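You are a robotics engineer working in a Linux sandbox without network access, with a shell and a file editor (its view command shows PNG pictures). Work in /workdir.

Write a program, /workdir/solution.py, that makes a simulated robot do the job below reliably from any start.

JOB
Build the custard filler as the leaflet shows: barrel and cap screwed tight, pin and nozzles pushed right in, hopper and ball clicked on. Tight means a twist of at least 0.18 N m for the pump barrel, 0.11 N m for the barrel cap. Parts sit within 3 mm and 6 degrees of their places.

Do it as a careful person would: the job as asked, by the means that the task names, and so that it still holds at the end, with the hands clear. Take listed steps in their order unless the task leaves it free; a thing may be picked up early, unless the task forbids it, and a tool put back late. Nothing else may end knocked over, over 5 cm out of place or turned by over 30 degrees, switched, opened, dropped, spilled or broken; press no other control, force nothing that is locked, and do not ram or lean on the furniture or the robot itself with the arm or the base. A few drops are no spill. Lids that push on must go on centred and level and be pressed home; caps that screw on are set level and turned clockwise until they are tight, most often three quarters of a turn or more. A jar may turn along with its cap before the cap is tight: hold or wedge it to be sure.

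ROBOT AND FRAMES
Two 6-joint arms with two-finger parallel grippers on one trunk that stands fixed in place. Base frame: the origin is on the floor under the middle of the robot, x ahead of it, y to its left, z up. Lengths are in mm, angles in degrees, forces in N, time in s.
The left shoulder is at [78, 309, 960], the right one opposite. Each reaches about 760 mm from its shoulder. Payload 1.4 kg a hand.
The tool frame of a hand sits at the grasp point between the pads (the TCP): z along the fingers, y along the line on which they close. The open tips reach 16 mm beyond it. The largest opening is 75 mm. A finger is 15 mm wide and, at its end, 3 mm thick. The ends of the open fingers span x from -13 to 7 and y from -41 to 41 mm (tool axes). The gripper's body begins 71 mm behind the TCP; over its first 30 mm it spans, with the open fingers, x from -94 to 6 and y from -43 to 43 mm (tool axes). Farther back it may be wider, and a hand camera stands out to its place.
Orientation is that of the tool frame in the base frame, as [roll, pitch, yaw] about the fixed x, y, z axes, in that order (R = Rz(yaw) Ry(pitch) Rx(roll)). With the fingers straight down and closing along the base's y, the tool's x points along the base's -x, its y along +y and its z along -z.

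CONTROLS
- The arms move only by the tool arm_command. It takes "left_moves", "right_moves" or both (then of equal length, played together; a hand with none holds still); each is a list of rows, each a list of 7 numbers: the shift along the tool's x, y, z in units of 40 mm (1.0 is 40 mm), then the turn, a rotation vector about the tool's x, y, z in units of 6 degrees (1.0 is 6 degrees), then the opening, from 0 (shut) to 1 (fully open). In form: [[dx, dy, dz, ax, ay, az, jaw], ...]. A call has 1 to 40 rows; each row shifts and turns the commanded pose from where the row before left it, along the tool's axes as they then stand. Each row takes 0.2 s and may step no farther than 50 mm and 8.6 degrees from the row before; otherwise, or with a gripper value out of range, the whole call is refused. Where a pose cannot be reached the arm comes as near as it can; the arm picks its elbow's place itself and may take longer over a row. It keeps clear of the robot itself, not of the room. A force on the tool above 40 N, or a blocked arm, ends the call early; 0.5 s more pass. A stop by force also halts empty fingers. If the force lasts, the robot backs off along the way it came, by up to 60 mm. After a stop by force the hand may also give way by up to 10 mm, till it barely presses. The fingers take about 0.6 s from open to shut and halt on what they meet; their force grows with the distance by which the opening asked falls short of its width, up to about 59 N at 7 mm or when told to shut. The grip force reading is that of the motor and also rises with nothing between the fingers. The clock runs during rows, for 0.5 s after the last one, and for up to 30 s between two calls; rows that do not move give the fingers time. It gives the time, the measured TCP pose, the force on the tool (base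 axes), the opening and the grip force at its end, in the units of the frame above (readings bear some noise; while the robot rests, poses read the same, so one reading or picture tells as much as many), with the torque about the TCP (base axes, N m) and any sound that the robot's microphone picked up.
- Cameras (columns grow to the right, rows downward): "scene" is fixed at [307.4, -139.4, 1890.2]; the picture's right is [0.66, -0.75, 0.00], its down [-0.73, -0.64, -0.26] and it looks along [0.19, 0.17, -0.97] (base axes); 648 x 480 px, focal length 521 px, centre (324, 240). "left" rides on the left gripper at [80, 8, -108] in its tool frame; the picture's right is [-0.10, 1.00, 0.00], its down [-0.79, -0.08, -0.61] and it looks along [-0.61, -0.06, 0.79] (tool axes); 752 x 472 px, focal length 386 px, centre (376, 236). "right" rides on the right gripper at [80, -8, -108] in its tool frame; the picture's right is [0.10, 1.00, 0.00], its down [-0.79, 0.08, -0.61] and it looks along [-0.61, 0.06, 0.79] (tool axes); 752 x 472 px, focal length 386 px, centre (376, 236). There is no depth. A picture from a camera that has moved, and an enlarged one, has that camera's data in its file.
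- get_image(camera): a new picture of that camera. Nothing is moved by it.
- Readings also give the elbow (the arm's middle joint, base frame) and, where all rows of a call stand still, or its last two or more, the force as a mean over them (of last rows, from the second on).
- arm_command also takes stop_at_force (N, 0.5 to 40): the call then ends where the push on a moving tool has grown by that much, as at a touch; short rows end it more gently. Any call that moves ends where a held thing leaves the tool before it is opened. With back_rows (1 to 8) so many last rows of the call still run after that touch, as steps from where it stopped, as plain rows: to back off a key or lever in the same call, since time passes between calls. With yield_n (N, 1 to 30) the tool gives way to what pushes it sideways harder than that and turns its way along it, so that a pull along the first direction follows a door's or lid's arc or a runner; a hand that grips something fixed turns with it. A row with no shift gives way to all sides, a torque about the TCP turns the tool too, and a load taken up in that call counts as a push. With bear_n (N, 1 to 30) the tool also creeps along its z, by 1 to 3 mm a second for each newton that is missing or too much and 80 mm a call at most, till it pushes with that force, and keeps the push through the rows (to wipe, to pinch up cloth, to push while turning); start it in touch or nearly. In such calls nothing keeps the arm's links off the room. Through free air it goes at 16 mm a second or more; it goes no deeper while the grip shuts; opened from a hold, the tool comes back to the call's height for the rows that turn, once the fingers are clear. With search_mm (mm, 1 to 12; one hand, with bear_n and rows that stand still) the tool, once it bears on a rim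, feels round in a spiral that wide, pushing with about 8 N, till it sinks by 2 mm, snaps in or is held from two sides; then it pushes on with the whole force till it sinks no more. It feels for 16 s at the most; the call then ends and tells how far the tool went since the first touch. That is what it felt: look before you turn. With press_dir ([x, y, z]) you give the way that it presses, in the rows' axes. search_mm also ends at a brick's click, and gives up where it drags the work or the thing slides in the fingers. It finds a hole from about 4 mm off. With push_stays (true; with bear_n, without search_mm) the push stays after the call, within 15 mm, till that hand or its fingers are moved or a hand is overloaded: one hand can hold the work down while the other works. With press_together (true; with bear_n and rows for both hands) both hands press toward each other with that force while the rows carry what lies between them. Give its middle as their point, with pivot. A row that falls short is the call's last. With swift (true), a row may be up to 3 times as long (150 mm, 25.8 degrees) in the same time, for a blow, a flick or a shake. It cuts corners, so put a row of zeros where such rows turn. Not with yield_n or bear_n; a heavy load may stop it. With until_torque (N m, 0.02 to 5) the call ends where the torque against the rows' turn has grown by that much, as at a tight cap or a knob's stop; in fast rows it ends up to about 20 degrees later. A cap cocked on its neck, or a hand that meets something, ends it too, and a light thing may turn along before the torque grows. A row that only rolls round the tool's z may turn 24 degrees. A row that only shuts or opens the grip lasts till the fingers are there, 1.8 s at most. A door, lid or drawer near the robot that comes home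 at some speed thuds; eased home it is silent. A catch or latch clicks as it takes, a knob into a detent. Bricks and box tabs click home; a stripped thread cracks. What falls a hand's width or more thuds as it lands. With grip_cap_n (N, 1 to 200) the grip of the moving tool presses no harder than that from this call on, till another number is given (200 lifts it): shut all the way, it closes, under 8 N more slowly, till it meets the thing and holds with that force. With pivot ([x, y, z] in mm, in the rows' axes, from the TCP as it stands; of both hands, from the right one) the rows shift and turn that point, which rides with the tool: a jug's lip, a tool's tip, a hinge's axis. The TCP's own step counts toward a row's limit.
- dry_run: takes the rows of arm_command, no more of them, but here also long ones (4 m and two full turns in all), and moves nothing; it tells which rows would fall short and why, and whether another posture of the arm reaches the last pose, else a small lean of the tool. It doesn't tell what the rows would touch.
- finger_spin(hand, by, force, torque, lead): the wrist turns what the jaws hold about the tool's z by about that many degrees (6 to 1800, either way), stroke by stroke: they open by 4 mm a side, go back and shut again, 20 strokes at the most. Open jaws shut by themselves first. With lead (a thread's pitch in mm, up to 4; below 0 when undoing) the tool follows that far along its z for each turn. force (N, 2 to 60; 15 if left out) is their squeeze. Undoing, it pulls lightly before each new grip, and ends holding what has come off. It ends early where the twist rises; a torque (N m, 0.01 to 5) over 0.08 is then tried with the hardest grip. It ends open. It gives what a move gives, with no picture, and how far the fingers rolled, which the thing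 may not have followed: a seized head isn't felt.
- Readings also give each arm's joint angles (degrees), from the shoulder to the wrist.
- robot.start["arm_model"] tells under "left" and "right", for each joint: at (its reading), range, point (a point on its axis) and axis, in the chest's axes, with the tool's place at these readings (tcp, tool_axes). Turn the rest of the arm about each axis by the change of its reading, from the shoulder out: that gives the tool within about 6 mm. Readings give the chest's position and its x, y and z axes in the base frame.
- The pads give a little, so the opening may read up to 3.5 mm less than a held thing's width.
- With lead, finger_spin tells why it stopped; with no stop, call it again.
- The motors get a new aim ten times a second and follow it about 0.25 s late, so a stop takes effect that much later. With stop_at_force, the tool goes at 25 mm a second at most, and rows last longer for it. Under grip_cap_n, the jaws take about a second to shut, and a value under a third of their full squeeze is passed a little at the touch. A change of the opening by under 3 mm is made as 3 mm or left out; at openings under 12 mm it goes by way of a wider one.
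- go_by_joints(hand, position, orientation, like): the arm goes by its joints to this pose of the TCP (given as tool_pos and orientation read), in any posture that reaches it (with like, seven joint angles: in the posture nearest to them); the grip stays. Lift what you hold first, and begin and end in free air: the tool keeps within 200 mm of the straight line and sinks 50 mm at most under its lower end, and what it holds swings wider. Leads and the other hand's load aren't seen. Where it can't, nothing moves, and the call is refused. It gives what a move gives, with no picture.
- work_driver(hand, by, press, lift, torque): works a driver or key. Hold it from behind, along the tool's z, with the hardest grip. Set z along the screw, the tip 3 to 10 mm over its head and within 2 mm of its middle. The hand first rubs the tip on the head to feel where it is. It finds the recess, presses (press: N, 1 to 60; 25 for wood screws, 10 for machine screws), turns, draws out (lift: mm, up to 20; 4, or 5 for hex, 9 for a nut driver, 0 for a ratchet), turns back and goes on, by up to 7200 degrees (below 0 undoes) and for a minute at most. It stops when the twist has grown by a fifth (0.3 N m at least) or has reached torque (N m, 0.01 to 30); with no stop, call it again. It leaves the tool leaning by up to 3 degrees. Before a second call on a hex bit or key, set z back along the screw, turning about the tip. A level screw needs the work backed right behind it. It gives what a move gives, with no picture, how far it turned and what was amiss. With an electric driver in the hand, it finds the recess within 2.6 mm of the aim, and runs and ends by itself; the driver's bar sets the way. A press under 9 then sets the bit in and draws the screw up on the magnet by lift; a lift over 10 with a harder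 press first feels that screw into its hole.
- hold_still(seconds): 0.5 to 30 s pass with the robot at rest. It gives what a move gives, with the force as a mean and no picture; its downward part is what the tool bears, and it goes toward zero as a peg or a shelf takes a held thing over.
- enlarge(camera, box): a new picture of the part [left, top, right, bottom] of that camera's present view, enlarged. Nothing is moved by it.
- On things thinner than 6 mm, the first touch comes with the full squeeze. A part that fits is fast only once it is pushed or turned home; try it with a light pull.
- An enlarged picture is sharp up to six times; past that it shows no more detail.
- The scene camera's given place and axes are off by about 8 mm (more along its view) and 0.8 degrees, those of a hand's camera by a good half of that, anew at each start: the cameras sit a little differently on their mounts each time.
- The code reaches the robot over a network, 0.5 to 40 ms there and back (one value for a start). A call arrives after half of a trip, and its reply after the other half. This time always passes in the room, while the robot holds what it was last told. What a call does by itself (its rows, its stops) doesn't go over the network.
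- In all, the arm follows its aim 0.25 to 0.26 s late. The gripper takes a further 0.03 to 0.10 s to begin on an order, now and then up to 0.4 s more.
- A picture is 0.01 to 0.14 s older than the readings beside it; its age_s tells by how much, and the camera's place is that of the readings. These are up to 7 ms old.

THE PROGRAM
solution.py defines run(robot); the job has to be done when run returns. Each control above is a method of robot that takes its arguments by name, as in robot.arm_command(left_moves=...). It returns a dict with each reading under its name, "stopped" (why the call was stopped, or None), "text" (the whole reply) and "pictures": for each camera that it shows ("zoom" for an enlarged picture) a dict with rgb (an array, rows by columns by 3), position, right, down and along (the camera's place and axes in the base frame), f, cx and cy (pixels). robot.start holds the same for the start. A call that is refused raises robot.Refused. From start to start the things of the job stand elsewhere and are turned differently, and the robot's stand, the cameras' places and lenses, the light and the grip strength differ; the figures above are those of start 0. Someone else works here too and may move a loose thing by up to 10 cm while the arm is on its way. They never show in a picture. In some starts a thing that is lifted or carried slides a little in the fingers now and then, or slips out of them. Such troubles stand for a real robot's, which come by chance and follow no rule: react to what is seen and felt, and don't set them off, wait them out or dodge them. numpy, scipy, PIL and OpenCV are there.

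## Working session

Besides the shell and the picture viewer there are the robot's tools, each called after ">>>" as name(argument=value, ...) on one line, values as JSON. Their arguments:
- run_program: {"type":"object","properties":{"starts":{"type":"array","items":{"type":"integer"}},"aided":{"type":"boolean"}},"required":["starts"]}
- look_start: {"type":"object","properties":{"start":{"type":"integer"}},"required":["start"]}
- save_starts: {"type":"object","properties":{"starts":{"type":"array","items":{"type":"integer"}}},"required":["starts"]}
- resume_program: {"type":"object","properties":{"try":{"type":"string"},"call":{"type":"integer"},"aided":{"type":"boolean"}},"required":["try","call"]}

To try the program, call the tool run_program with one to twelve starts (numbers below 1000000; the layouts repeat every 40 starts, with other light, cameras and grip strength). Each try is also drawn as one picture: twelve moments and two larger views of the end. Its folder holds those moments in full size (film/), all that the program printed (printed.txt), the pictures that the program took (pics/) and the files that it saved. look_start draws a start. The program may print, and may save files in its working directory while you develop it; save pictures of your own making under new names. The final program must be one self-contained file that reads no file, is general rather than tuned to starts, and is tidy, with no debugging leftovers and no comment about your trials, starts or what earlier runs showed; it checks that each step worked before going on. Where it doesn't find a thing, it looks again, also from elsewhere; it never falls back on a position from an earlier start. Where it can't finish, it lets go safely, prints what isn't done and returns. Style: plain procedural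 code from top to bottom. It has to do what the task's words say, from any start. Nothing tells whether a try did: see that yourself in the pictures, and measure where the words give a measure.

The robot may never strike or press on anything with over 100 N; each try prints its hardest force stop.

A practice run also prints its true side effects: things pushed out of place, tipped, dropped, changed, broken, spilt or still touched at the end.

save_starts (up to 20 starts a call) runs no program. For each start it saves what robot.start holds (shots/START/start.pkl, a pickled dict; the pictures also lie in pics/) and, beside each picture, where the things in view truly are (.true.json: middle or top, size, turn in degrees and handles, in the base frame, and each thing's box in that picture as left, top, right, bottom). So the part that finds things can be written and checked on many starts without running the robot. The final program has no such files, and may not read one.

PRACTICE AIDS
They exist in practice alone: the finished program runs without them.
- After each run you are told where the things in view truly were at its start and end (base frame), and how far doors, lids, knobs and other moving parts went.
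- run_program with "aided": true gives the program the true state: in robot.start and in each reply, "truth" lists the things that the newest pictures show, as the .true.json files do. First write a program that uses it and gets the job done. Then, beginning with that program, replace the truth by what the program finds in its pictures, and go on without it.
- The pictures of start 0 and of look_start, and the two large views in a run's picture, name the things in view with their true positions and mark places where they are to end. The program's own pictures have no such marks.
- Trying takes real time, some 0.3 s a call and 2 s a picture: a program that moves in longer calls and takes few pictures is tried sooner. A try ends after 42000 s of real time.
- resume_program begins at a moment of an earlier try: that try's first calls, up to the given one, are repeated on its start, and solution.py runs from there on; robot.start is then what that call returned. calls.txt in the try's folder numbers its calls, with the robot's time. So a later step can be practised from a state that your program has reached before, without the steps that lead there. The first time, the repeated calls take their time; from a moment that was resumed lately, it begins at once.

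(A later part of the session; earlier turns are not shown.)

```bash
cd /workdir/dev; cat src/a_geometry.py src/b_kit.py
```

```text
"""Builds the custard filler of the leaflet.

The hand cameras find each part by laying a model's edges on the picture. The same fit, with the part in the
fingers and its seat in one view, steers it in, and afterwards tells whether it is home.

Lengths are in mm, angles in degrees, forces in N and torques in N m. Poses are 4 x 4 matrices. The body's frame
has its origin on the board under the post, x toward the pump, y away from the nozzles and z up.
"""
import heapq
import itertools

import cv2
import numpy as np
from scipy.optimize import least_squares
from scipy.spatial import ConvexHull
from scipy.spatial.transform import Rotation


class Trouble(Exception):
    """Something did not go as planned."""


# ---------------------------------------------------------------- poses

X, Y, Z = np.eye(3)


def pose(rotation, position):
    result = np.zeros(np.broadcast_shapes(np.shape(rotation)[:-2], np.shape(position)[:-1]) + (4, 4))
    result[..., :3, :3], result[..., :3, 3], result[..., 3, 3] = rotation, position, 1
    return result


def shift(position):
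    return pose(np.eye(3), position)


def turn(axis, angle=1.0):
    """A turn about an axis through the origin; a list of angles gives a list of poses."""
    return pose(Rotation.from_rotvec(np.multiply.outer(angle, axis), degrees=True).as_matrix(), np.zeros(3))


def inverse(frame):
    back = np.swapaxes(frame[..., :3, :3], -1, -2)
    return pose(back, -(back @ frame[..., :3, 3:])[..., 0])


def carried(frame, points):
    """The points of a frame, given in the frame that holds it."""
    return np.asarray(points, float) @ frame[:3, :3].T + frame[:3, 3]


def twist(numbers):
    """The pose of a shift and a rotation vector."""
    return shift(numbers[:3]) @ turn(numbers[3:6])


def untwist(frame):
    return np.concatenate([frame[..., :3, 3], Rotation.from_matrix(frame[..., :3, :3]).as_rotvec(degrees=True)], -1)


def pointing(heading, tilt):
    """The tool with its fingers tilted from straight down toward a heading, the camera behind them."""
    return turn(Z, heading) @ turn(Y, 180 - tilt)


def heading_of(vector):
    return np.degrees(np.arctan2(vector[1], vector[0]))


def length(vector):
    return np.linalg.norm(vector, axis=-1)


# ---------------------------------------------------------------- shapes: lists of convex or turned solids

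def hull(corners, sharp=True):
    """A convex solid with flat faces. One that is not sharp shows only the edges that lie on its silhouette."""
    corners = np.array(corners, float)
    skin = ConvexHull(corners)
    joins = sorted((*sorted(np.delete(face, k)), i, j) for i, face in enumerate(skin.simplices)
                   for k, j in enumerate(skin.neighbors[i])
                   if j > i and skin.equations[i, :3] @ skin.equations[j, :3] < (0.97 if sharp else 0.9999))
    edges, faces = corners[np.array(joins)[:, :2]], skin.equations[np.array(joins)[:, 2:]]
    return dict(frame=np.eye(4), planes=np.unique(skin.equations.round(5), axis=0), middle=corners.mean(0), opaque=True,
                radius=length(corners - corners.mean(0)).max(), **(dict(lines=edges) if sharp else dict(folds=(edges, faces))))


def box(x0, x1, y0, y1, z0, z1):
    return hull([[x, y, z] for x in (x0, x1) for y in (y0, y1) for z in (z0, z1)])


def rounded(x, y, z, radius):
    """Points round a level rectangle from -x to x and from -y to y, with rounded corners."""
    angles = np.radians([0, 30, 60, 90])
    corner = np.c_[x - radius * (1 - np.cos(angles)), y - radius * (1 - np.sin(angles)), z + 0 * angles]
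    return np.vstack([corner, corner[::-1] * [-1, 1, 1], corner * [-1, -1, 1], corner[::-1] * [1, -1, 1]])


def lathe(profile, frame=np.eye(4), opaque=True):
    """A solid turned about z from (radius, height) corners; a third entry marks a corner that shows no edge."""
    profile = np.array([(*corner, 0)[:3] for corner in profile], float)
    section = np.vstack([profile[:, :2] + nudge for nudge in ([0, 0], [-0.01, 0], [0, 0.01])])
    section[section[:, 0] <= 0, 0] = -50
    low, high = profile[:, 1].min(), profile[:, 1].max()
    return dict(frame=frame, profile=profile, section=ConvexHull(section).equations, middle=Z * (low + high) / 2,
                radius=np.hypot(profile[:, 0].max(), (high - low) / 2), opaque=opaque)


def tube(outer, inner, low, high, frame=np.eye(4), opaque=True):
    return lathe([(inner, low), (outer, low), (outer, high), (inner, high), (inner, low, 1)], frame, opaque)


def sphere(radius, height):
    """A sphere whose middle lies on z, with a flat foot at the origin."""
    angles = np.linspace(-np.arcsin(height / radius), np.pi / 2, 12)
    return dict(lathe([(radius * np.cos(a), height + radius * np.sin(a), 1) for a in angles]), sphere=(radius, height))


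def hoop(radius, wire, height):
    """A level ring of round wire; wire is the wire's radius."""
    return dict(tube(radius + wire, radius - wire, height - wire, height + wire, opaque=False), hoop=(radius, wire, height))


def placed(shape, frame):
    return [{**solid, 'frame': frame @ solid['frame']} for solid in shape]


def distance(shape, points, far=60):
    """About how far the points lie outside a shape, up to far; below zero inside it."""
    flat = points.reshape(-1, 3)
    result = np.full(len(flat), float(far))
    for solid in shape:
        offset = flat - carried(solid['frame'], solid['middle'])
        near = np.flatnonzero(np.einsum('ij,ij->i', offset, offset) < (solid['radius'] + far) ** 2)
        local = carried(np.linalg.inv(solid['frame']), flat[near])
        if 'planes' in solid:
            outside = local @ solid['planes'][:, :3].T + solid['planes'][:, 3]
        else:
            outside = np.c_[length(local[:, :2]), local[:, 2]] @ solid['section'][:, :2].T + solid['section'][:, 2]
        result[near] = np.minimum(result[near], outside.max(1))
    return result.reshape(points.shape[:-1])


def outline(shape, eye, spacing):
    """Points along the edges of a shape as seen from eye, and the directions of those edges.

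    A solid with a weight gets that many times more points.
    """
    points, directions = [np.zeros((0, 3))], [np.zeros((0, 3))]
    for solid in shape:
        frame, lines = solid['frame'], list(solid.get('lines', []))
        local, circles, step = carried(np.linalg.inv(frame), eye), [], spacing / solid.get('weight', 1)
        if 'folds' in solid:
            edges, faces = solid['folds']
            lines.extend(edges[np.prod(faces @ [*local, 1], 1) < 0])
        elif 'sphere' in solid:
            radius, height = solid['sphere']
            sight = local - height * Z
            frame = frame @ pose(Rotation.align_vectors([sight], [Z])[0].as_matrix(), height * Z)
            circles = [(radius * np.sqrt(1 - min(1, radius ** 2 / (sight @ sight))), radius ** 2 / length(sight))]
        elif 'hoop' in solid:
            radius, wire, height = solid['hoop']
            spin = turn(Z, np.linspace(0, 360, int(2 * np.pi * radius / step) + 4)[1:])
            middles, along = radius * spin[:, :3, 0] + height * Z, spin[:, :3, 1]
            across = np.cross(along, local - middles)
            points += [carried(frame, middles + side * across / length(across)[:, None]) for side in (wire, -wire)]
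            directions += [along @ frame[:3, :3].T] * 2
        elif 'profile' in solid:
            circles = [(radius, height) for radius, height, smooth in solid['profile'] if radius > 0 and not smooth]
            for (r0, z0, _), (r1, z1, _) in zip(solid['profile'], solid['profile'][1:]):
                graze = (r0 + (r1 - r0) / (z1 - z0) * (local[2] - z0)) / length(local[:2]) if z1 > z0 + 0.3 else 1
                if abs(graze) < 1:
                    for angle in np.arctan2(local[1], local[0]) + np.array([1, -1]) * np.arccos(graze):
                        lines.append([[r * np.cos(angle), r * np.sin(angle), z] for r, z in ((r0, z0), (r1, z1))])
        for radius, height in circles:
            angles = np.linspace(0, 2 * np.pi, int(2 * np.pi * radius / step) + 4)[1:]
            cos, sin = np.cos(angles), np.sin(angles)
            points.append(carried(frame, np.c_[radius * cos, radius * sin, height + 0 * cos]))
            directions.append(np.c_[-sin, cos, 0 * cos] @ frame[:3, :3].T)
        for line in lines:
            start, end = carried(frame, line)
            count = max(1, int(length(end - start) / step))
            points.append(start + np.outer((np.arange(count) + 0.5) / count, end - start))
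            directions.append(np.tile((end - start) / length(end - start), (count, 1)))
    return np.vstack(points), np.vstack(directions)


def hidden(shape, points, eye, slack):
    """Which points a shape hides from eye, when it is shrunk by slack (or grown, if that is below zero)."""
    result = np.zeros(len(points), bool)
    span = length(eye - points)
    rays = (points - eye) / span[:, None]
    for solid in shape:
        middle = carried(solid['frame'], solid['middle']) - eye
        near = np.flatnonzero(middle @ middle - (rays @ middle) ** 2 < (solid['radius'] + 1 + 2 * abs(slack)) ** 2)
        if not solid['opaque'] or not len(near):
            continue
        back = np.linalg.inv(solid['frame'])
        p = carried(back, points[near])
        v = carried(back, eye) - p
        with np.errstate(divide='ignore', invalid='ignore'):
            if 'planes' in solid:
                speed = v @ solid['planes'][:, :3].T
                t = -(p @ solid['planes'][:, :3].T + solid['planes'][:, 3] + slack) / speed
                result[near] |= np.where(speed < 0, t, 0).max(1).clip(0) < np.where(speed >= 0, t, 1).min(1).clip(None, 1)
                continue
            first = max(6 * slack, 0) / span[near]
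            for (r0, z0, _), (r1, z1, _) in zip(solid['profile'], solid['profile'][1:]):
                if z0 == z1:
                    t = (z0 - p[:, 2]) / v[:, 2]
                    r = length(p[:, :2] + t[:, None] * v[:, :2])
                    result[near] |= (t > first) & (t < 1) & (r >= min(r0, r1)) & (r < max(r0, r1) - slack)
                    continue
                k = (r1 - r0) / (z1 - z0)
                r = r0 + k * (p[:, 2] - z0) - slack * np.sign(z1 - z0) * np.hypot(1, k)
                a = v[:, 0] ** 2 + v[:, 1] ** 2 - (k * v[:, 2]) ** 2
                b = p[:, 0] * v[:, 0] + p[:, 1] * v[:, 1] - r * k * v[:, 2]
                root = np.sqrt(b * b - a * (p[:, 0] ** 2 + p[:, 1] ** 2 - r * r))
                for t in ((-b - root) / a, (-b + root) / a):
                    z = p[:, 2] + t * v[:, 2]
                    result[near] |= (t > first) & (t < 1) & (z > min(z0, z1)) & (z < max(z0, z1))
    return result


# ---------------------------------------------------------------- the kit

ALONG_Y = turn(X, -90)
INLET, PUMP = -80, 70
BODY = [
    box(-119.4, 124.4, -129.3, 39.2, 2.2, 11.6), box(-109.6, 103.9, -31, 31, 11.6, 61.5),
    *[lathe([(16.9, 61.5), (16.9, 79.5, 1), (15.6, 82), (11.9, 82), (11.9, 70, 1), (0, 70)], shift([x, 0, 0]))
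      for x in (INLET, PUMP)],
    *[lathe([(0, -31), (8.9, -31, 1), (8.9, -56), (11.2, -56), (11.2, -31)], shift([x, 0, 43.6]) @ ALONG_Y)
      for x in (35, 85)],
    box(-11.8, 11.8, -15.7, 15.7, 61.5, 185.6), box(-15, -11.8, -15.7, 15.7, 170.6, 206),
    box(-11.8, 11.8, -15.7, -8.7, 185.6, 206), box(-11.8, 11.8, 8.7, 15.7, 185.6, 206),
    lathe([(5, -15.7)], shift([0, 0, 194]) @ ALONG_Y),
    *[box(20, 100, y - 1.4, y + 1.4, 11.6, 16.6) for y in (-123.7, -60.5)],
    *[box(x - 1.5, x + 1.5, -121.2, -63, 11.6, 16.6) for x in (6.5, 113.5)]]

# Upright parts have their origin in the middle of their foot, the handle in its hole, and the pin and the nozzles
# in the shoulder that seats, with y along the way in. rest: the origin's height over the board. axis: what the part
# is round about. colour: the logarithms of red / green, blue / green and brightness, each against the board's wood.
KIT = {
    'hopper': dict(rest=0, axis=Z, colour=(-0.08, 0.08, 0.0), shape=[
        lathe([(0, 0), (21.9, 0), (21.9, 32, 1)]),
        lathe([(0, 32), (21.9, 32, 1), (52.4, 82.7, 1), (52.4, 108.8), (49, 108.8), (49, 83, 1), (0, 83)])]),
    'lid': dict(rest=0, axis=Z, colour=(-0.75, 0.25, 0.0), shape=[
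        lathe([(0, 7), (54, 7), (54, 10.4), (0, 10.4)]), lathe([(0, 10.4), (50, 10.4, 1), (0, 12)]),
        lathe([(0, 11.6), (9.9, 11.6), (12, 27.9), (10.3, 30), (0, 30)])]),
    'tray': dict(rest=0, axis=None, colour=(-0.12, 0.22, -1.1), shape=[
        dict(hull(np.vstack([rounded(50 - k, 28.1 - k, z, 5.7 - k) for k, z in ((2.3, 0), (0, 2.3), (0, 15.8), (2.2, 18))]), False),
             lines=np.roll(rounded(47.6, 26.3, 18, 3), 1, 0).reshape(4, 4, 3)[:, :2])]),
    'handle': dict(rest=16, axis=None, colour=(-0.11, 0.18, -0.2), shape=[
        box(-10.7, 127.8, -7.6, 7.6, -7.67, 7.67),
        dict(lathe([(3.9, 7.7), (3.9, 21.7, 1), (2.5, 24), (0, 24)], shift([118.2, 0, 0])), weight=3),
        *[dict(lathe([(5, y)], ALONG_Y), weight=3) for y in (-7.6, 7.6)]]),
    'cap': dict(rest=0, axis=Z, colour=(-0.11, 0.2, -0.9), shape=[
        lathe([(0, 0.2), (27.65, 0.2), (27.65, 18), (6.9, 18), (6.9, 12, 1), (0, 12)])]),
    'ball': dict(rest=0, axis=Z, colour=(0.8, 0.15, -0.9), shape=[sphere(16.5, 15)]),
    'ring': dict(rest=7, axis=Z, colour=(-0.6, -0.25, -0.5), shape=[
        lathe([(18, 0.4), (24, 0.4), (24, 7.35), (23.45, 8), (18.6, 8), (18, 7.35, 1), (18, 0.4, 1)])]),
    'collar': dict(rest=0, axis=Z, colour=(0.05, -0.75, -0.2), shape=[
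        lathe([(6.65, 0.4), (13, 0.2), (13, 13.2), (12.45, 14), (7.6, 14), (6.65, 12.7), (6.65, 0.4, 1)])]),
    'cone': dict(rest=0, axis=Z, colour=(-0.38, 0.68, -0.8), shape=[
        lathe([(0, 0), (8.5, 0), (10, 2, 1), (10, 6), (0, 6)]), lathe([(5.95, 6), (5.95, 23, 1), (5.1, 25), (0, 25)])]),
    'pin': dict(rest=20, axis=Y, colour=(0.09, -0.58, -0.3), shape=[
        lathe([(0, -16), (7.87, -16), (8.8, -14.85), (8.8, -0.2), (0, -0.2)], ALONG_Y),
        lathe([(3.98, 0), (3.98, 36.6), (1.5, 42), (0, 42)], ALONG_Y)]),
    'nozzle': dict(rest=20, axis=Y, colour=(-0.13, 0.2, 0.15), shape=[
        lathe([(0, -18.1), (5.9, -18.1), (9.8, -14), (9.8, 0), (0, 0)], ALONG_Y),
        lathe([(7, 0), (7, 22.5), (0, 22.5)], ALONG_Y),
        lathe([(0, -60.6), (2, -60.6), (3.05, -56.3), (3.05, -18.1)], ALONG_Y)]),
    'piston': dict(rest=0, axis=Z, colour=(-0.11, 0.2, 0.0), shape=[
        lathe([(0, 0.1), (16.5, 0.1), (16.5, 13.9), (0, 13.9)]),
        lathe([(6, 13.9), (6, 70.6, 1), (5.15, 73), (0, 73)])]),
    'spring': dict(rest=0, axis=Z, colour=(-0.1, 0.18, -0.1), shape=[
        hoop(14.35, 1.16, 1.6), hoop(14.35, 1.16, 28.4), lathe([(0, 2.4), (15.3, 2.4, 1), (15.3, 27.6, 1), (0, 27.6)], opaque=False)]),
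    'barrel': dict(rest=0, axis=Z, colour=(-0.1, 0.15, -0.1), shape=[tube(22, 19.2, 0.2, 75, opaque=False)]),
}


def kind(name):
    return KIT[name.split()[0]]


def filling(shape, low, high, count):
    """Points spread evenly over where the distance from a shape lies between low and high."""
    edges = outline(shape, np.array([300.0, 200, 100]), 3)[0]
    points = np.random.default_rng(0).uniform(edges.min(0) - max(high, 0), edges.max(0) + max(high, 0), (6000, 3))
    gap = distance(shape, points)
    return points[(gap > low) & (gap < high)][:count]


def grounded(part, at):
    """A pose of a part, raised or lowered until it just touches the level z = 0."""
    return shift(-carried(at, part['edges'])[:, 2].min() * Z) @ at


# The tilts about x in which a part may lie after a fall.
FALLS = dict(hopper=(70,), handle=(0, 90, -90), ring=(0,), collar=(90,), cone=(103,), pin=(-7,), nozzle=(0,),
             piston=(100,), spring=(90,), barrel=(90,))

for key, part in KIT.items():
    part['inside'], part['around'] = filling(part['shape'], -99, -0.5, 24), filling(part['shape'], 6, 12, 24)
    part['skin'], part['edges'] = filling(part['shape'], -2, 0, 60), outline(part['shape'], 500 * X, 1)[0]
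    part['opaque'] = part['shape'][0]['opaque']
    part['middle'], part['foot'] = part['skin'].mean(0), grounded(part, np.eye(4))
    part['lies'] = [shift(part['rest'] * Z)] + [grounded(part, turn(X, tilt)) for tilt in FALLS.get(key, ())]
```

```bash
cd /workdir/dev; cat src/c_vision.py src/d_arm.py | head -c 29500
```

```text
# ---------------------------------------------------------------- fitting shapes to pictures
# A picture carries its camera's pose in the base frame, and the shape of the hand that hides some of it.

def project(picture, points):
    local = carried(inverse(picture['pose']), points)
    scale = picture['f'] / np.maximum(local[..., 2:], 1e-3)
    return local[..., :2] * scale + [picture['cx'] - 0.5, picture['cy'] - 0.5]


def in_view(picture, points, blockers):
    pixels, eye = project(picture, points), picture['pose'][:3, 3]
    seen = ((pixels > 3) & (pixels < np.array(picture['rgb'].shape[1::-1]) - 4)).all(1)
    seen[seen] = ~hidden(picture['hand'], points[seen], eye, -1.2)
    seen[seen] = ~hidden(blockers, points[seen], eye, 0.25)
    return seen


def visible_edges(picture, shape, blockers, spacing):
    """Points on the shape's edges that the picture should show, their pixels and the edges' normals there."""
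    eye = picture['pose'][:3, 3]
    away = length(carried(shape[0]['frame'], shape[0]['middle']) - eye)
    points, directions = outline(shape, eye, spacing * max(away, 80) / picture['f'])
    seen = in_view(picture, points, shape + blockers)
    pixels = project(picture, points[seen])
    along = project(picture, points[seen] + 0.1 * directions[seen]) - pixels
    return points[seen], pixels, along[:, ::-1] * [-1, 1] / (length(along)[:, None] + 1e-9)


def gradients(picture):
    if 'gradients' not in picture:
        smooth = cv2.GaussianBlur(np.sqrt(picture['rgb'].astype('f4') + 20) * 24, (0, 0), 0.9)
        picture['gradients'] = [cv2.Sobel(smooth, cv2.CV_32F, k, 1 - k, scale=1 / 8) for k in (1, 0)]
        picture['grain'] = max(1.0, 2.5 * float(np.median(length(picture['gradients'][0][::4, ::4]))))
    return picture['gradients']


def edge_maps(picture, blur):
    """How much each pixel looks like an edge, for eight directions of its normal. Kept in bytes, as hundredths."""
    if 'maps' not in picture:
        gx, gy = gradients(picture)
        xx, xy, yy = (cv2.GaussianBlur(np.einsum('ijk,ijk->ij', a, b), (0, 0), 0.7)
                      for a, b in ((gx, gx), (gx, gy), (gy, gy)))
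        across = [np.sqrt(np.maximum(0, cos * cos * xx + 2 * cos * sin * xy + sin * sin * yy))
                  for angle in np.arange(8) * np.pi / 8 for cos, sin in [np.float32([np.cos(angle), np.sin(angle)])]]
        picture['maps'] = {0: [np.int8(100 * np.maximum(0, across[k] - 1.5 * across[k - 4]) / (across[k] + 2 * picture['grain']))
                               for k in range(8)]}
    maps = picture['maps']
    if blur not in maps:
        peaked = [cv2.GaussianBlur(m, (0, 0), blur) - cv2.blur(m, (int(8 * blur + 9) | 1,) * 2) for m in np.float32(maps[0])]
        maps[blur] = np.int8(np.rint(blur * np.array(peaked)).clip(-127, 127))
    return maps[blur]


def edge_score(picture, pixels, normals, blur):
    """How well edge points lie on the picture's edges; the points run along the last axis but one."""
    maps = edge_maps(picture, blur)
    way = np.rint(np.arctan2(normals[..., 1], normals[..., 0]) * 8 / np.pi).astype(int) % 8
    at = np.rint(pixels.clip(0, np.array(maps.shape[:0:-1]) - 1)).astype(int)
    return maps[way, at[..., 1], at[..., 0]].sum(-1) / 100


def match(picture, pixels, normals, sigma):
    """For each edge point: how far along its normal the picture's edge lies, and how sure that is (0 to 1)."""
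    gx, gy = gradients(picture)
    steps = np.arange(-int(3 * sigma + 2.5), int(3 * sigma + 2.5) + 1)
    nx, ny, along, across = normals[:, :1], normals[:, 1:], 0, 0
    for side in (-1.5, 0, 1.5):
        x, y = np.float32(pixels[:, :1] + steps * nx + side * ny), np.float32(pixels[:, 1:] + steps * ny - side * nx)
        a, b = cv2.remap(gx, x, y, cv2.INTER_CUBIC), cv2.remap(gy, x, y, cv2.INTER_CUBIC)
        across = across + (a * nx[..., None] + b * ny[..., None]) / 3
        along = along + (a * ny[..., None] - b * nx[..., None]) / 3
    before, here, after = (length(across)[:, k:len(steps) - 2 + k] for k in range(3))
    peak = (here > before) & (here >= after)
    offset = steps[1:-1] + np.where(peak, 0.5 * (before - after) / np.minimum(before - 2 * here + after, -1e-6), 0)
    strength = np.maximum(0, here - 1.5 * length(along)[:, 1:-1]) ** 2 / (here ** 2 + (1.5 * picture['grain']) ** 2)
    weight = peak * strength * np.sqrt(here / (here.max(1)[:, None] + 1e-6)) * np.exp(-0.5 * (offset / sigma) ** 2)
    total = weight.sum(1)
    return (weight * offset).sum(1) / (total + 1e-9), total / (total + 0.15)


def fit(pictures, shape, guess, frame, spread, blockers=()):
    """Moves a shape from a guessed pose until its edges lie on those of the pictures.

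    spread tells how far off the guess may be: shifts along the axes of frame, then turns about them.
    Gives the pose and the share of its edges that were found.
    """
    spread = np.array(spread, float)

    def moved(x):
        return frame @ twist(x * spread) @ inverse(frame)

    def linearise(x, spacing):
        views, now = [], moved(x)
        nudges = [moved(x + 0.01 * unit) @ inverse(now) for unit in np.eye(6)]
        for picture in pictures:
            points, pixels, normals = visible_edges(picture, placed(shape, now @ guess), list(blockers), spacing)
            if len(points):
                slopes = np.stack([project(picture, carried(nudge, points)) - pixels for nudge in nudges], 2) / 0.01
                views.append((picture, pixels, normals, slopes))
        return views

    rng, x = np.random.default_rng(0), np.zeros(6)
    views = linearise(x, 5)
    total = sum(len(view[1]) for view in views)
    if total < 10:
        return guess, 0.0
    metric = sum(np.einsum('iak,ial->kl', view[3], view[3]) for view in views) / total
    size = np.sqrt(np.trace(metric))
    views = [(picture, *(array[keep] for array in arrays)) for picture, *arrays in views
             for keep in [rng.random(len(arrays[0])) < 300 / total]]

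    def best(trials, blur, count):
        score = sum(edge_score(picture, pixels + (trials @ slopes.reshape(-1, 6).T).reshape(len(trials), -1, 2),
                               normals, blur) for picture, pixels, normals, slopes in views)
        return trials[np.argsort(0.0015 * (trials ** 2).sum(1) - score / min(total, 300))[:count]]

    trials = rng.normal(size=(int(np.clip(120 * size, 500, 4000)), 6)) * 1.3 * (spread > 0)
    for blur in [b for b in (6, 3, 3, 1.5, 1.5, 1.5) if b <= max(1.5, size / 2.5)]:
        trials = best(trials, blur, 25)
        scatter = np.linalg.cholesky(np.linalg.inv(metric * 6 / blur ** 2 + 3 * np.eye(6)))
        trials = np.vstack([trials, np.repeat(trials, 20, 0) + rng.normal(size=(500, 6)) @ scatter.T * (spread > 0)])
    x, quality = best(trials, 1.5, 1)[0], 0.0
    for sigma in (2.5, 1.5, 1.0, 1.0):
        stiffness, pull, weights = np.eye(6), -x, []
        for picture, pixels, normals, slopes in linearise(x, 5):
            offset, weight = match(picture, pixels, normals, sigma)
            rows = np.einsum('ia,iak->ik', normals, slopes)
            stiffness = stiffness + 0.4 * rows.T @ (rows * weight[:, None])
            pull = pull + 0.4 * rows.T @ (weight * offset)
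            weights.extend(weight)
        x, quality = x + np.linalg.solve(stiffness, pull), sum(weights) / (len(weights) + 5)
    return twist(untwist(moved(x) @ guess)), quality


def peaks(places, scores, apart, count):
    """The indices of the best places that lie some way apart."""
    found, scores = [], scores.copy()
    while len(found) < count and scores.max(initial=0) > 0:
        found.append(scores.argmax())
        scores[length(places - places[found[-1]]) < apart] = 0
    return found


def colours(picture, points):
    """The logarithms of red / green, blue / green and brightness where the picture shows the points."""
    if 'colours' not in picture:
        red, green, blue = np.log(cv2.GaussianBlur(picture['rgb'].astype('f4'), (0, 0), 1.2) + 12).transpose(2, 0, 1)
        picture['colours'] = np.dstack([red - green, blue - green, green])
    at = np.rint(project(picture, points).clip(0, np.array(picture['rgb'].shape[1::-1]) - 1)).astype(int)
    return picture['colours'][at[..., 1], at[..., 0]]


# ---------------------------------------------------------------- the robot and the room

SIDE, OTHER = {'left': 1, 'right': -1}, {'left': 'right', 'right': 'left'}
LOWEST, HIGHEST = np.array([[-148, -88, 29, -88, 2, -118], [173, 118, 175, 88, 178, 118]])
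FOREARM, CROOK = np.hypot(245, 60), np.degrees(np.arctan2(60, 245))
STIFFNESS = np.radians([80, 80, 80, 10, 10, 10])  # N m for each degree that a joint is short of its aim
FRICTION_LAG = np.array([0.27, 0.8, 0.8, 0.6, 0.4, 0.45])
STRAIN = 172  # an aim much farther than this from the tool counts as a blocked arm
BACKLASH = np.array([0.17, 0, 0, 0, 0.12, 0])
HOME = np.array([-20, -8, 100, 80, 90, 0.0])
STAND = [box(-90, 190, -420, 420, 825, 895), tube(30, 0, 895, 1900, shift([-20, 0, 0])),
         *[tube(55, 0, 895, 1050, shift([60, y, 0])) for y in (-300, 300)]]

KNUCKLE = [(7.9, 0, -13), (7.9, 6.4, -13), (-29.5, 0, -12), (-29.5, 3, -13)]
HEEL = [(8.7, 0, -56), (8.7, 24, -56), (-39, 0, -27), (-39, 24, -56)]
FINGER = [KNUCKLE + [(7.2, 0, 15.5), (7.2, 2.2, 14.2), (-4.7, 0, 16.5), (-4, 2.2, 15.5)],
          KNUCKLE + HEEL + [(8.7, 18, -42.6)], HEEL + [(-94, 0, -43), (-94, 0, -56), (-94, 24, -56)]]
FINGERS = {side: [hull(np.array(piece) * [1, side, 1]) for piece in FINGER] for side in (1, -1)}
PALM = box(-95, 9, -62, 62, -101, -55)
FINGER_POINTS = np.unique(np.vstack([outline(FINGERS[1][:1], Z, 8)[0], outline(FINGERS[1][1:], Z, 22)[0],
                                     *FINGER]).round(), axis=0)
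HAND_BALLS = np.array([(x, y, -83, 14) for x in range(-82, 0, 19) for y in (-31, -10, 10, 31)]
                      + [(-44, 0, -120, 44), (-44, 0, -166, 44), (85, 0, -114, 26), (55, 0, -128, 16), (25, 0, -138, 16)])
FINGER_EDGES = [[(7.22, 2.11, 14.13), (7.88, 6.34, -12.82), (8.67, 17.89, -42.58)],
                [(-4.7, -0.11, 16.44), (-16.85, -0.15, 2.89), (-28.4, 0.45, -11.04), (-38.96, 0.57, -26.72)],
                [(7.22, 2.11, 14.13), (6.76, 0, 15.3), (-4.7, -0.11, 16.44)]]

# What the program knows. world: the poses of the body and the board, of the loose parts, and (in the body's frame)
# of the fitted ones. arms: each arm's aim, readings and calibration, and what it holds.
controls = None
world = {}
arms = {}


def links(hand, joints):
    """The frames that the six joints carry, and last the tool's; the joints' axes are in joint_axes."""
    joints = np.asarray(joints, float) - [0, 0, 90, 0, 90, 0]
    origins = [(60, 300 * SIDE[hand], 960), (20, 0, 0), (0, 0, 264), (245, 0, 60), (74, 0, 0), (0, 0, 0)]
    frames = [np.eye(4)]
    for k, (origin, axis) in enumerate(zip(origins, joint_axes(hand))):
        frames.append(frames[-1] @ shift(origin) @ turn(axis, joints[..., k]))
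    return frames[1:] + [frames[-1] @ shift([166.3, 0, -44]) @ turn(Y, 90)]


def joint_axes(hand):
    return [-SIDE[hand] * Z, Y, Y, Y, SIDE[hand] * Z, -SIDE[hand] * X]


def joints_for(hand, tool):
    """The joint angles for a pose of the tool. Out of reach, the elbow comes out a little past its limit."""
    side = SIDE[hand]
    x, y, z, position = np.moveaxis(tool[..., :3, :], -1, 0)
    wrist = position - 166.3 * z - 44 * x - [60, 300 * side, 960]
    heading = np.arctan2(wrist[..., 1], wrist[..., 0])
    ahead = np.stack([np.cos(heading), np.sin(heading), 0 * heading], -1)
    pitch = np.arctan2((z * ahead).sum(-1), z[..., 2]) % (2 * np.pi)
    yaw = np.arcsin(np.cross(ahead, z)[..., 2].clip(-1, 1))
    out, up = length(wrist[..., :2]) - 20 - 74 * np.sin(pitch), wrist[..., 2] - 74 * np.cos(pitch)
    elbow = np.arccos(((out ** 2 + up ** 2 - 264 ** 2 - FOREARM ** 2) / (2 * 264 * FOREARM)).clip(-1, 0.977))
    shoulder = np.arctan2(out, up) - np.arctan2(FOREARM * np.sin(elbow), 264 + FOREARM * np.cos(elbow))
    top = np.sin(pitch)[..., None] * Z - np.cos(pitch)[..., None] * ahead
    roll = np.arctan2((top * y).sum(-1), -(top * x).sum(-1))
    angles = [-side * heading, shoulder, elbow, pitch - shoulder - elbow, side * yaw, -side * roll]
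    return np.degrees(np.stack(angles, -1)) + [0, 0, CROOK, -CROOK, 90, 0]


def room_in_joints(joints):
    """How far the joints are from their limits."""
    return np.minimum(joints - LOWEST, HIGHEST - joints).min(-1)


def tool_of(hand):
    return links(hand, arms[hand]['joints'] + arms[hand]['offsets'])[-1]


def hand_shape(gap):
    return [PALM] + [solid for side in (1, -1) for solid in placed(FINGERS[side], shift([0, side * gap / 2, 0]))]


def arm_balls(frames):
    """The middles and radii of balls that cover the forearm, the wrist and the hand without its fingers."""
    balls = [(2, (245 * k / 6, 0, 60 * k / 6, 42)) for k in range(7)] + [(3, (35, 0, 50, 40)), (3, (74, 0, 62, 40))]
    balls += [(6, ball) for ball in HAND_BALLS]
    middles = np.stack([frames[k][..., :3, :] @ [*ball[:3], 1] for k, ball in balls], -2)
    return middles, np.array([ball[3] for _, ball in balls])


def arm_shape(hand):
    """The shape of a forearm and its hand as they stand."""
    frames = links(hand, arms[hand]['joints'] + arms[hand]['offsets'])
    balls = [placed([sphere(radius, radius)], shift(middle - radius * Z))[0] for middle, radius in zip(*arm_balls(frames))]
    return balls + placed(hand_shape(arms[hand]['gap']), frames[6])


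def things(without=()):
    """The shape of the body and of all parts that stand about or are fitted."""
    poses = {**world['loose'], **{name: world['body'] @ seat for name, seat in world['fitted'].items()}}
    shape = [] if 'body' in without else placed(BODY, world['body'])
    return shape + [solid for name, at in poses.items() if name not in without
                    for solid in placed(kind(name)['shape'], at)]


def clearance(hand, joints, gap, shape, load=np.zeros((0, 3)), touch=False):
    """For each posture: how far the arm, and a load (points in the tool's frame), keep from a shape and the room.

    Fingertips that are to touch something only count when they go into it.
    """
    frames = links(hand, joints)
    fingers = FINGER_POINTS + [0, gap / 2, 0]
    local, (middles, radii) = np.vstack([fingers, fingers * [1, -1, 1], load]), arm_balls(frames)
    points = np.hstack([middles, local @ frames[6][:, :3, :3].transpose(0, 2, 1) + frames[6][:, None, :3, 3]])
    other_arm = arms[OTHER[hand]]['stays'] or [box(-100, 300, *np.sort(-SIDE[hand] * np.array([220, 460])), 915, 1350)]
    on_board = carried(inverse(world['board']), points)
    leaflet = np.maximum(180 + 0.3 * on_board[..., 2] - on_board[..., 1], on_board[..., 2] - 300)
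    gaps = np.minimum.reduce([distance(shape + world['unseen'] + STAND, points, 80), on_board[..., 2], leaflet,
                              distance(other_arm, points, 100) - 20])
    tips = np.r_[0 * radii, local[:, 2] >= 0] * touch
    return (gaps + tips * (18 + 3 * gaps) - np.r_[radii, np.zeros(len(local))]).min(1)


# ---------------------------------------------------------------- moving
# The joints are springs with friction. Each move therefore aims a little past its goal, by the lag that the joint
# last showed in that direction, and a push is made by aiming as far past the contact as the force takes.

def note(reply):
    """Takes in the readings of a reply."""
    world['snaps'] += 'snap' in str(reply.get('heard'))
    for hand, arm in arms.items():
        rotation = Rotation.from_euler('xyz', reply[hand + '_orientation'], degrees=True).as_matrix()
        angles = np.delete(reply[hand + '_joint angles'], 2)
        # The pose reading is finer than the angle readings, except where the elbow is almost straight.
        errors = untwist(inverse(links(hand, angles + np.eye(7, 6))[-1]) @ pose(rotation, reply[hand + '_tool_pos']))
        errors *= [0.4, 0.4, 0.4, 1, 1, 1]
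        slopes = errors[6] - errors[:6]
        arm['read'] = angles + np.linalg.solve(slopes @ slopes.T + np.eye(6), slopes @ errors[6])
        arm['joints'] = np.clip(arm.get('joints', arm['read']), arm['read'] - BACKLASH, arm['read'] + BACKLASH)
        arm['gap'] = reply[hand + '_finger_gap']
        arm['force'] = np.array(reply.get(hand + '_mean force') or reply[hand + '_force'])
        arm['torque'] = np.array(reply[hand + '_ft_torque'])
    return reply


def set_aim(hand, joints):
    """Goes to a posture close by with the absolute command, after which the arm's aim is known exactly."""
    tool = links(hand, joints)[-1]
    angles = Rotation.from_matrix(tool[:3, :3]).as_euler('xyz', degrees=True)
    note(controls.go_by_joints(hand=hand, position=tool[:3, 3].tolist(), orientation=angles.tolist()))
    arms[hand].update(aim=np.array(joints), aim_known=True, rested=False)


def on_aim(hand):
    """In free air: whether the arm follows its aim as it should."""
    return arms[hand]['aim_known'] and np.abs(arms[hand]['aim'] - arms[hand]['read']).max() < 2.5


def play(hand, aims, **options):
    """Runs through the aims (joint angles), a row for each. Gives the last reply."""
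    arm, path = arms[hand], [arms[hand]['aim']]
    arm['rested'] = False
    for aim in np.clip(aims, LOWEST - 5 * np.eye(6)[2], HIGHEST):
        step = untwist(inverse(links(hand, path[-1])[-1]) @ links(hand, aim)[-1])
        path.extend(np.linspace(path[-1], aim, int(max(length(step[:3]) / 44, length(step[3:]) / 7.8)) + 2)[1:])
    tools = links(hand, path)[-1]
    rows = np.c_[untwist(inverse(tools[:-1]) @ tools[1:]) / [40, 40, 40, 6, 6, 6], [arm['jaw'] / 75] * (len(path) - 1)]
    for first in range(0, len(rows), 40):
        reply = note(controls.arm_command(**{hand + '_moves': rows[first:first + 40].tolist()}, **options))
        if reply['stopped']:
            for either in arms.values():  # a stop drops the aims of both arms
                either.update(aim=either['read'], aim_known=False)
            return reply
        arm['aim_known'] &= 'out of reach' not in reply['text']
    arm['aim'] = path[-1]
    return reply


def resting(hand):
    """The aim that leaves each joint where it is, in the middle of what its friction holds."""
    return arms[hand]['read'] + (arms[hand]['lag'][0] - arms[hand]['lag'][1]) / 2


def relax(hand):
    """Takes any push off."""
    arm = arms[hand]
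    play(hand, np.linspace(arm['aim'], resting(hand), 8 if np.abs(arm['aim'] - arm['read']).max() > 5 else 2)[1:])


def open_jaw(hand, opening):
    if arms[hand]['held']:
        relax(hand)
    arms[hand].update(jaw=min(opening, 75), held=None)
    play(hand, [arms[hand]['aim']])


def shut_jaw(hand, force):
    play(hand, [resting(hand)])
    arms[hand]['jaw'] = 0
    play(hand, [arms[hand]['aim']], grip_cap_n=force)


def follow(hand, path, **options):
    """Moves along true postures, leading each joint by its lag."""
    arm = arms[hand]
    path = np.vstack([arm['joints'], path - arm['offsets']])
    steps, moving = np.diff(path, axis=0), np.abs(path - path[0]).max(0) > 0.12
    ways = np.where(np.abs(steps) > 0.01, np.sign(steps), np.sign(path[-1] - path[0]))
    aims = path[1:] + ways * (np.where(ways > 0, *arm['lag']) + BACKLASH)
    reply = play(hand, np.where(moving, [*aims, aims[-1]], resting(hand)), **options)
    return reply, ways[-1] * (np.abs(path[-1] - path[0]) > 0.6)


def glide(hand, goal, speed=60, learn=False, **options):
    """Moves the tool in a straight line. In free air it can learn the joints' lag on the way."""
    arm, start = arms[hand], tool_of(hand)
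    step = untwist(inverse(start) @ goal)
    count = int(max(length(step[:3]), 4 * length(step[3:])) / (0.2 * speed)) + 1
    tools = np.array([start @ twist(step * k / count) for k in range(1, count + 1)])
    reply, ways = follow(hand, joints_for(hand, tools), **options)
    log('    glide', (joints_for(hand, goal) - joints_for(hand, start)).round(1), 'err', (joints_for(hand, goal) - arm['joints'] - arm['offsets']).round(2), 'aim-read', (arm['aim'] - arm['read']).round(2), 'L' * learn)  #dev
    if learn and on_aim(hand):
        lag = np.clip((arm['aim'] - arm['read']) * ways, -1, 2)
        arm['lag'] += 0.5 * np.array([ways > 0, ways < 0]) * (lag - arm['lag'])
    return reply


def settle(hand, goal, way=-Z):
    """Comes to rest at a pose after a short run-up in every joint, ready to go on along way."""
    if not on_aim(hand):
        log('RESYNC', (arms[hand]['aim'] - arms[hand]['read']).round(1))  #dev
        set_aim(hand, arms[hand]['read'])
    joints = joints_for(hand, goal)
    run_up = joints - joints_for(hand, shift(-12 * way) @ goal)
    run_up = np.where(run_up < -0.02, -1, 1) * np.maximum(np.abs(run_up), [0.45, 0.8, 0.8, 0.8, 0.8, 0.8])
    follow(hand, np.linspace(arms[hand]['joints'] + arms[hand]['offsets'], joints - run_up, 3)[1:])
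    glide(hand, goal, 35, learn=True)


def descend(hand, goal):
    """Comes down to a pose. On the last bit the joints already bear on their friction, and follow one to one."""
    arm = arms[hand]
    glide(hand, shift(5 * Z) @ goal, 40)
    play(hand, [arm['aim'] + joints_for(hand, goal) - arm['joints'] - arm['offsets']] * 2)


def levers(hand, point):
    """How far a point of the hand moves for a degree of each joint, and about which axes it turns."""
    frames = links(hand, arms[hand]['joints'] + arms[hand]['offsets'])
    axes = np.array([frame[:3, :3] @ axis for frame, axis in zip(frames, joint_axes(hand))])
    return np.radians(np.cross(axes, point - np.array(frames[:6])[:, :3, 3])), axes


def trim(hand, point, target):
    """Sets the wrist so that the shoulder alone will bring a point of the tool down onto a target.

    Joints at rest stay stuck, which makes this finer than a move of the whole arm.
    """
    arm, extra = arms[hand], np.zeros(6)
    for count in range(7):
        here = carried(tool_of(hand), point)
        moves, needed = levers(hand, here)[0], np.zeros(6)
        needed[[1, 3, 4]] = np.linalg.solve(moves[[1, 3, 4]].T, target - here)
        misses = length(moves[:, :2]) * np.abs(needed) * [0, 0, 0, 1, 1, 0]
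        log('    trim', (needed * length(moves[:, :2]))[3:5].round(2), (here - target)[2].round(1))  #dev
        if misses.max() < 0.5 + 0.1 * count:
            return
        if count == 0:
            ways = np.where(needed < 0, -1, 1)
            lags = np.where(ways > 0, *arm['lag']) + BACKLASH
        extra += 0.5 * needed * (count > 0) * (misses > 0.45)
        goal = arm['joints'] + needed + extra
        aims = [goal - ways * (lags + 0.8)] * 2 + [goal + ways * lags] * 2
        play(hand, np.where(misses > 0.45, aims, resting(hand)))


def push(hand, tool, point, forces, **options):
    """Aims at a pose of the tool, and past it by what it takes to push at a point with each force in turn."""
    arm, joints = arms[hand], joints_for(hand, tool)
    ways = np.clip(20 * (joints_for(hand, shift(forces[0] / length(forces[0])) @ tool) - joints), -1, 1)
    bends = np.asarray(forces) @ np.degrees(levers(hand, point)[0]).T / 1000 / STIFFNESS
    return play(hand, joints - arm['offsets'] + ways * np.where(ways > 0, *arm['lag']) + bends, **options)


def backward(tool):
    """The level direction from the fingers toward the camera's side."""
    direction = (tool[:3, 0] - tool[:3, 2]) * [1, 1, 0]
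    return direction / length(direction)


def load_of(hand):
    arm = arms[hand]
    return carried(arm['grip'], kind(arm['held'])['skin']) if arm['held'] else np.zeros((0, 3))


def route(hand, goal):
    """Postures that lead to a goal posture clear of everything, going up and over where need be.

    A load is kept over the board as far as that can be done.
    """
    arm, shape, load = arms[hand], things(), load_of(hand)
    nodes = [arm['joints'] + arm['offsets'], goal]
    ends = links(hand, nodes)[-1]
    end_room = clearance(hand, nodes, arm['gap'], shape, load)
    cruise = world['board'][2, 3] + 125 + length(load).max(initial=20).clip(None, 70)  # over the tallest loose part
    for tool, posture in zip(ends, list(nodes)):
        inward = ([60, 300 * SIDE[hand], 0] - tool[:3, 3]) * [1, 1, 0]
        for up in (0, 40, 90, 150, 220):
            for aside in (0 * Z, 0.12 * inward, 0.3 * inward, -0.3 * inward, 60 * backward(tool),
                          (45 + up / 2) * SIDE[hand] * Y)[up == 0:]:
                nodes.append(np.clip(joints_for(hand, shift(up * Z + aside) @ tool), LOWEST + 3, HIGHEST - 3))
        nodes.append(np.r_[posture[0], HOME[1:]])
    tools, gaps = links(hand, nodes)[-1], {}
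    overboard = np.maximum(0, -110 - carried(inverse(world['board']), tools[:, :3, 3])[:, 1]) * bool(arm['held'])

    def span(a, b):
        return length(tools[a, :3, 3] - tools[b, :3, 3]) + 2 * np.abs(nodes[a] - nodes[b]).max()

    def free(a, b, widening, climb):
        """Whether the way climbs enough from both ends, and is clear by a margin that widens with the distance from them."""
        joints = np.linspace(nodes[a], nodes[b], int(span(a, b) / 18) + 2)
        points = links(hand, joints)[-1][:, :3, 3]
        offsets = points[:, None] - ends[:, :3, 3]
        if any(points[:, 2] < np.minimum(cruise, (ends[:, 2, 3] - 15 + climb * length(offsets[..., :2])).min(1))):
            return False
        if (a, b) not in gaps:
            gaps[a, b] = clearance(hand, joints, arm['gap'], shape, load)
        return all(gaps[a, b] >= np.minimum(26, (end_room - 2 + widening * length(offsets)).min(1)))

    for demands in ((0.15, 0.6), (0.06, 0.6), (0.06, 0.25), (0, 0.25)):
        queue, reached = [(0, 0, [0])], set()
        while queue:
            _, so_far, way = heapq.heappop(queue)
            if way[-1] in reached or (way[1:] and not free(*sorted(way[-2:]), *demands)):
                continue
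            if way[-1] == 1:
                return [nodes[k] for k in way]
            reached.add(way[-1])
            for k in set(range(len(nodes))) - reached:
                cost = so_far + span(way[-1], k) + 30 + 8 * overboard[k] * (k != 1)
                heapq.heappush(queue, (cost + 1.5 * span(k, 1), cost, way + [k]))
    raise Trouble('there is no free way for the %s arm' % hand)


def travel(hand, goal):
    """Goes to a pose of the tool, or to a posture, by a free way. The other arm goes home first, unless it has to stay."""
    arm, other = arms[hand], arms[OTHER[hand]]
    if not other['home'] and not other['stays']:
        travel(OTHER[hand], HOME)
    if not on_aim(hand):
        log('RESYNC', (arm['aim'] - arm['read']).round(1))  #dev
        set_aim(hand, arm['read'])
    posture = goal if goal is HOME else joints_for(hand, goal)
    if room_in_joints(posture) < -2:
        raise Trouble('the %s arm cannot reach where it has to go' % hand)
    stops, path = route(hand, posture), []
    for a, b in zip(stops, stops[1:]):
        step = untwist(inverse(links(hand, a)[-1]) @ links(hand, b)[-1])
        count = int(max(length(step[:3]) / 30, length(step[3:]) / 5.5, np.abs(b - a).max() / 7)) + 2
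        share = np.arange(1, count + 1) / count
        path.extend(a + np.outer(share - np.sin(2 * np.pi * share) / 10, b - a))
    arm['home'] = False
    reply, _ = follow(hand, np.array(path))
    if reply['stopped']:
        raise Trouble('the %s arm %s' % (hand, reply['stopped']))
    arm['home'] = goal is HOME
```

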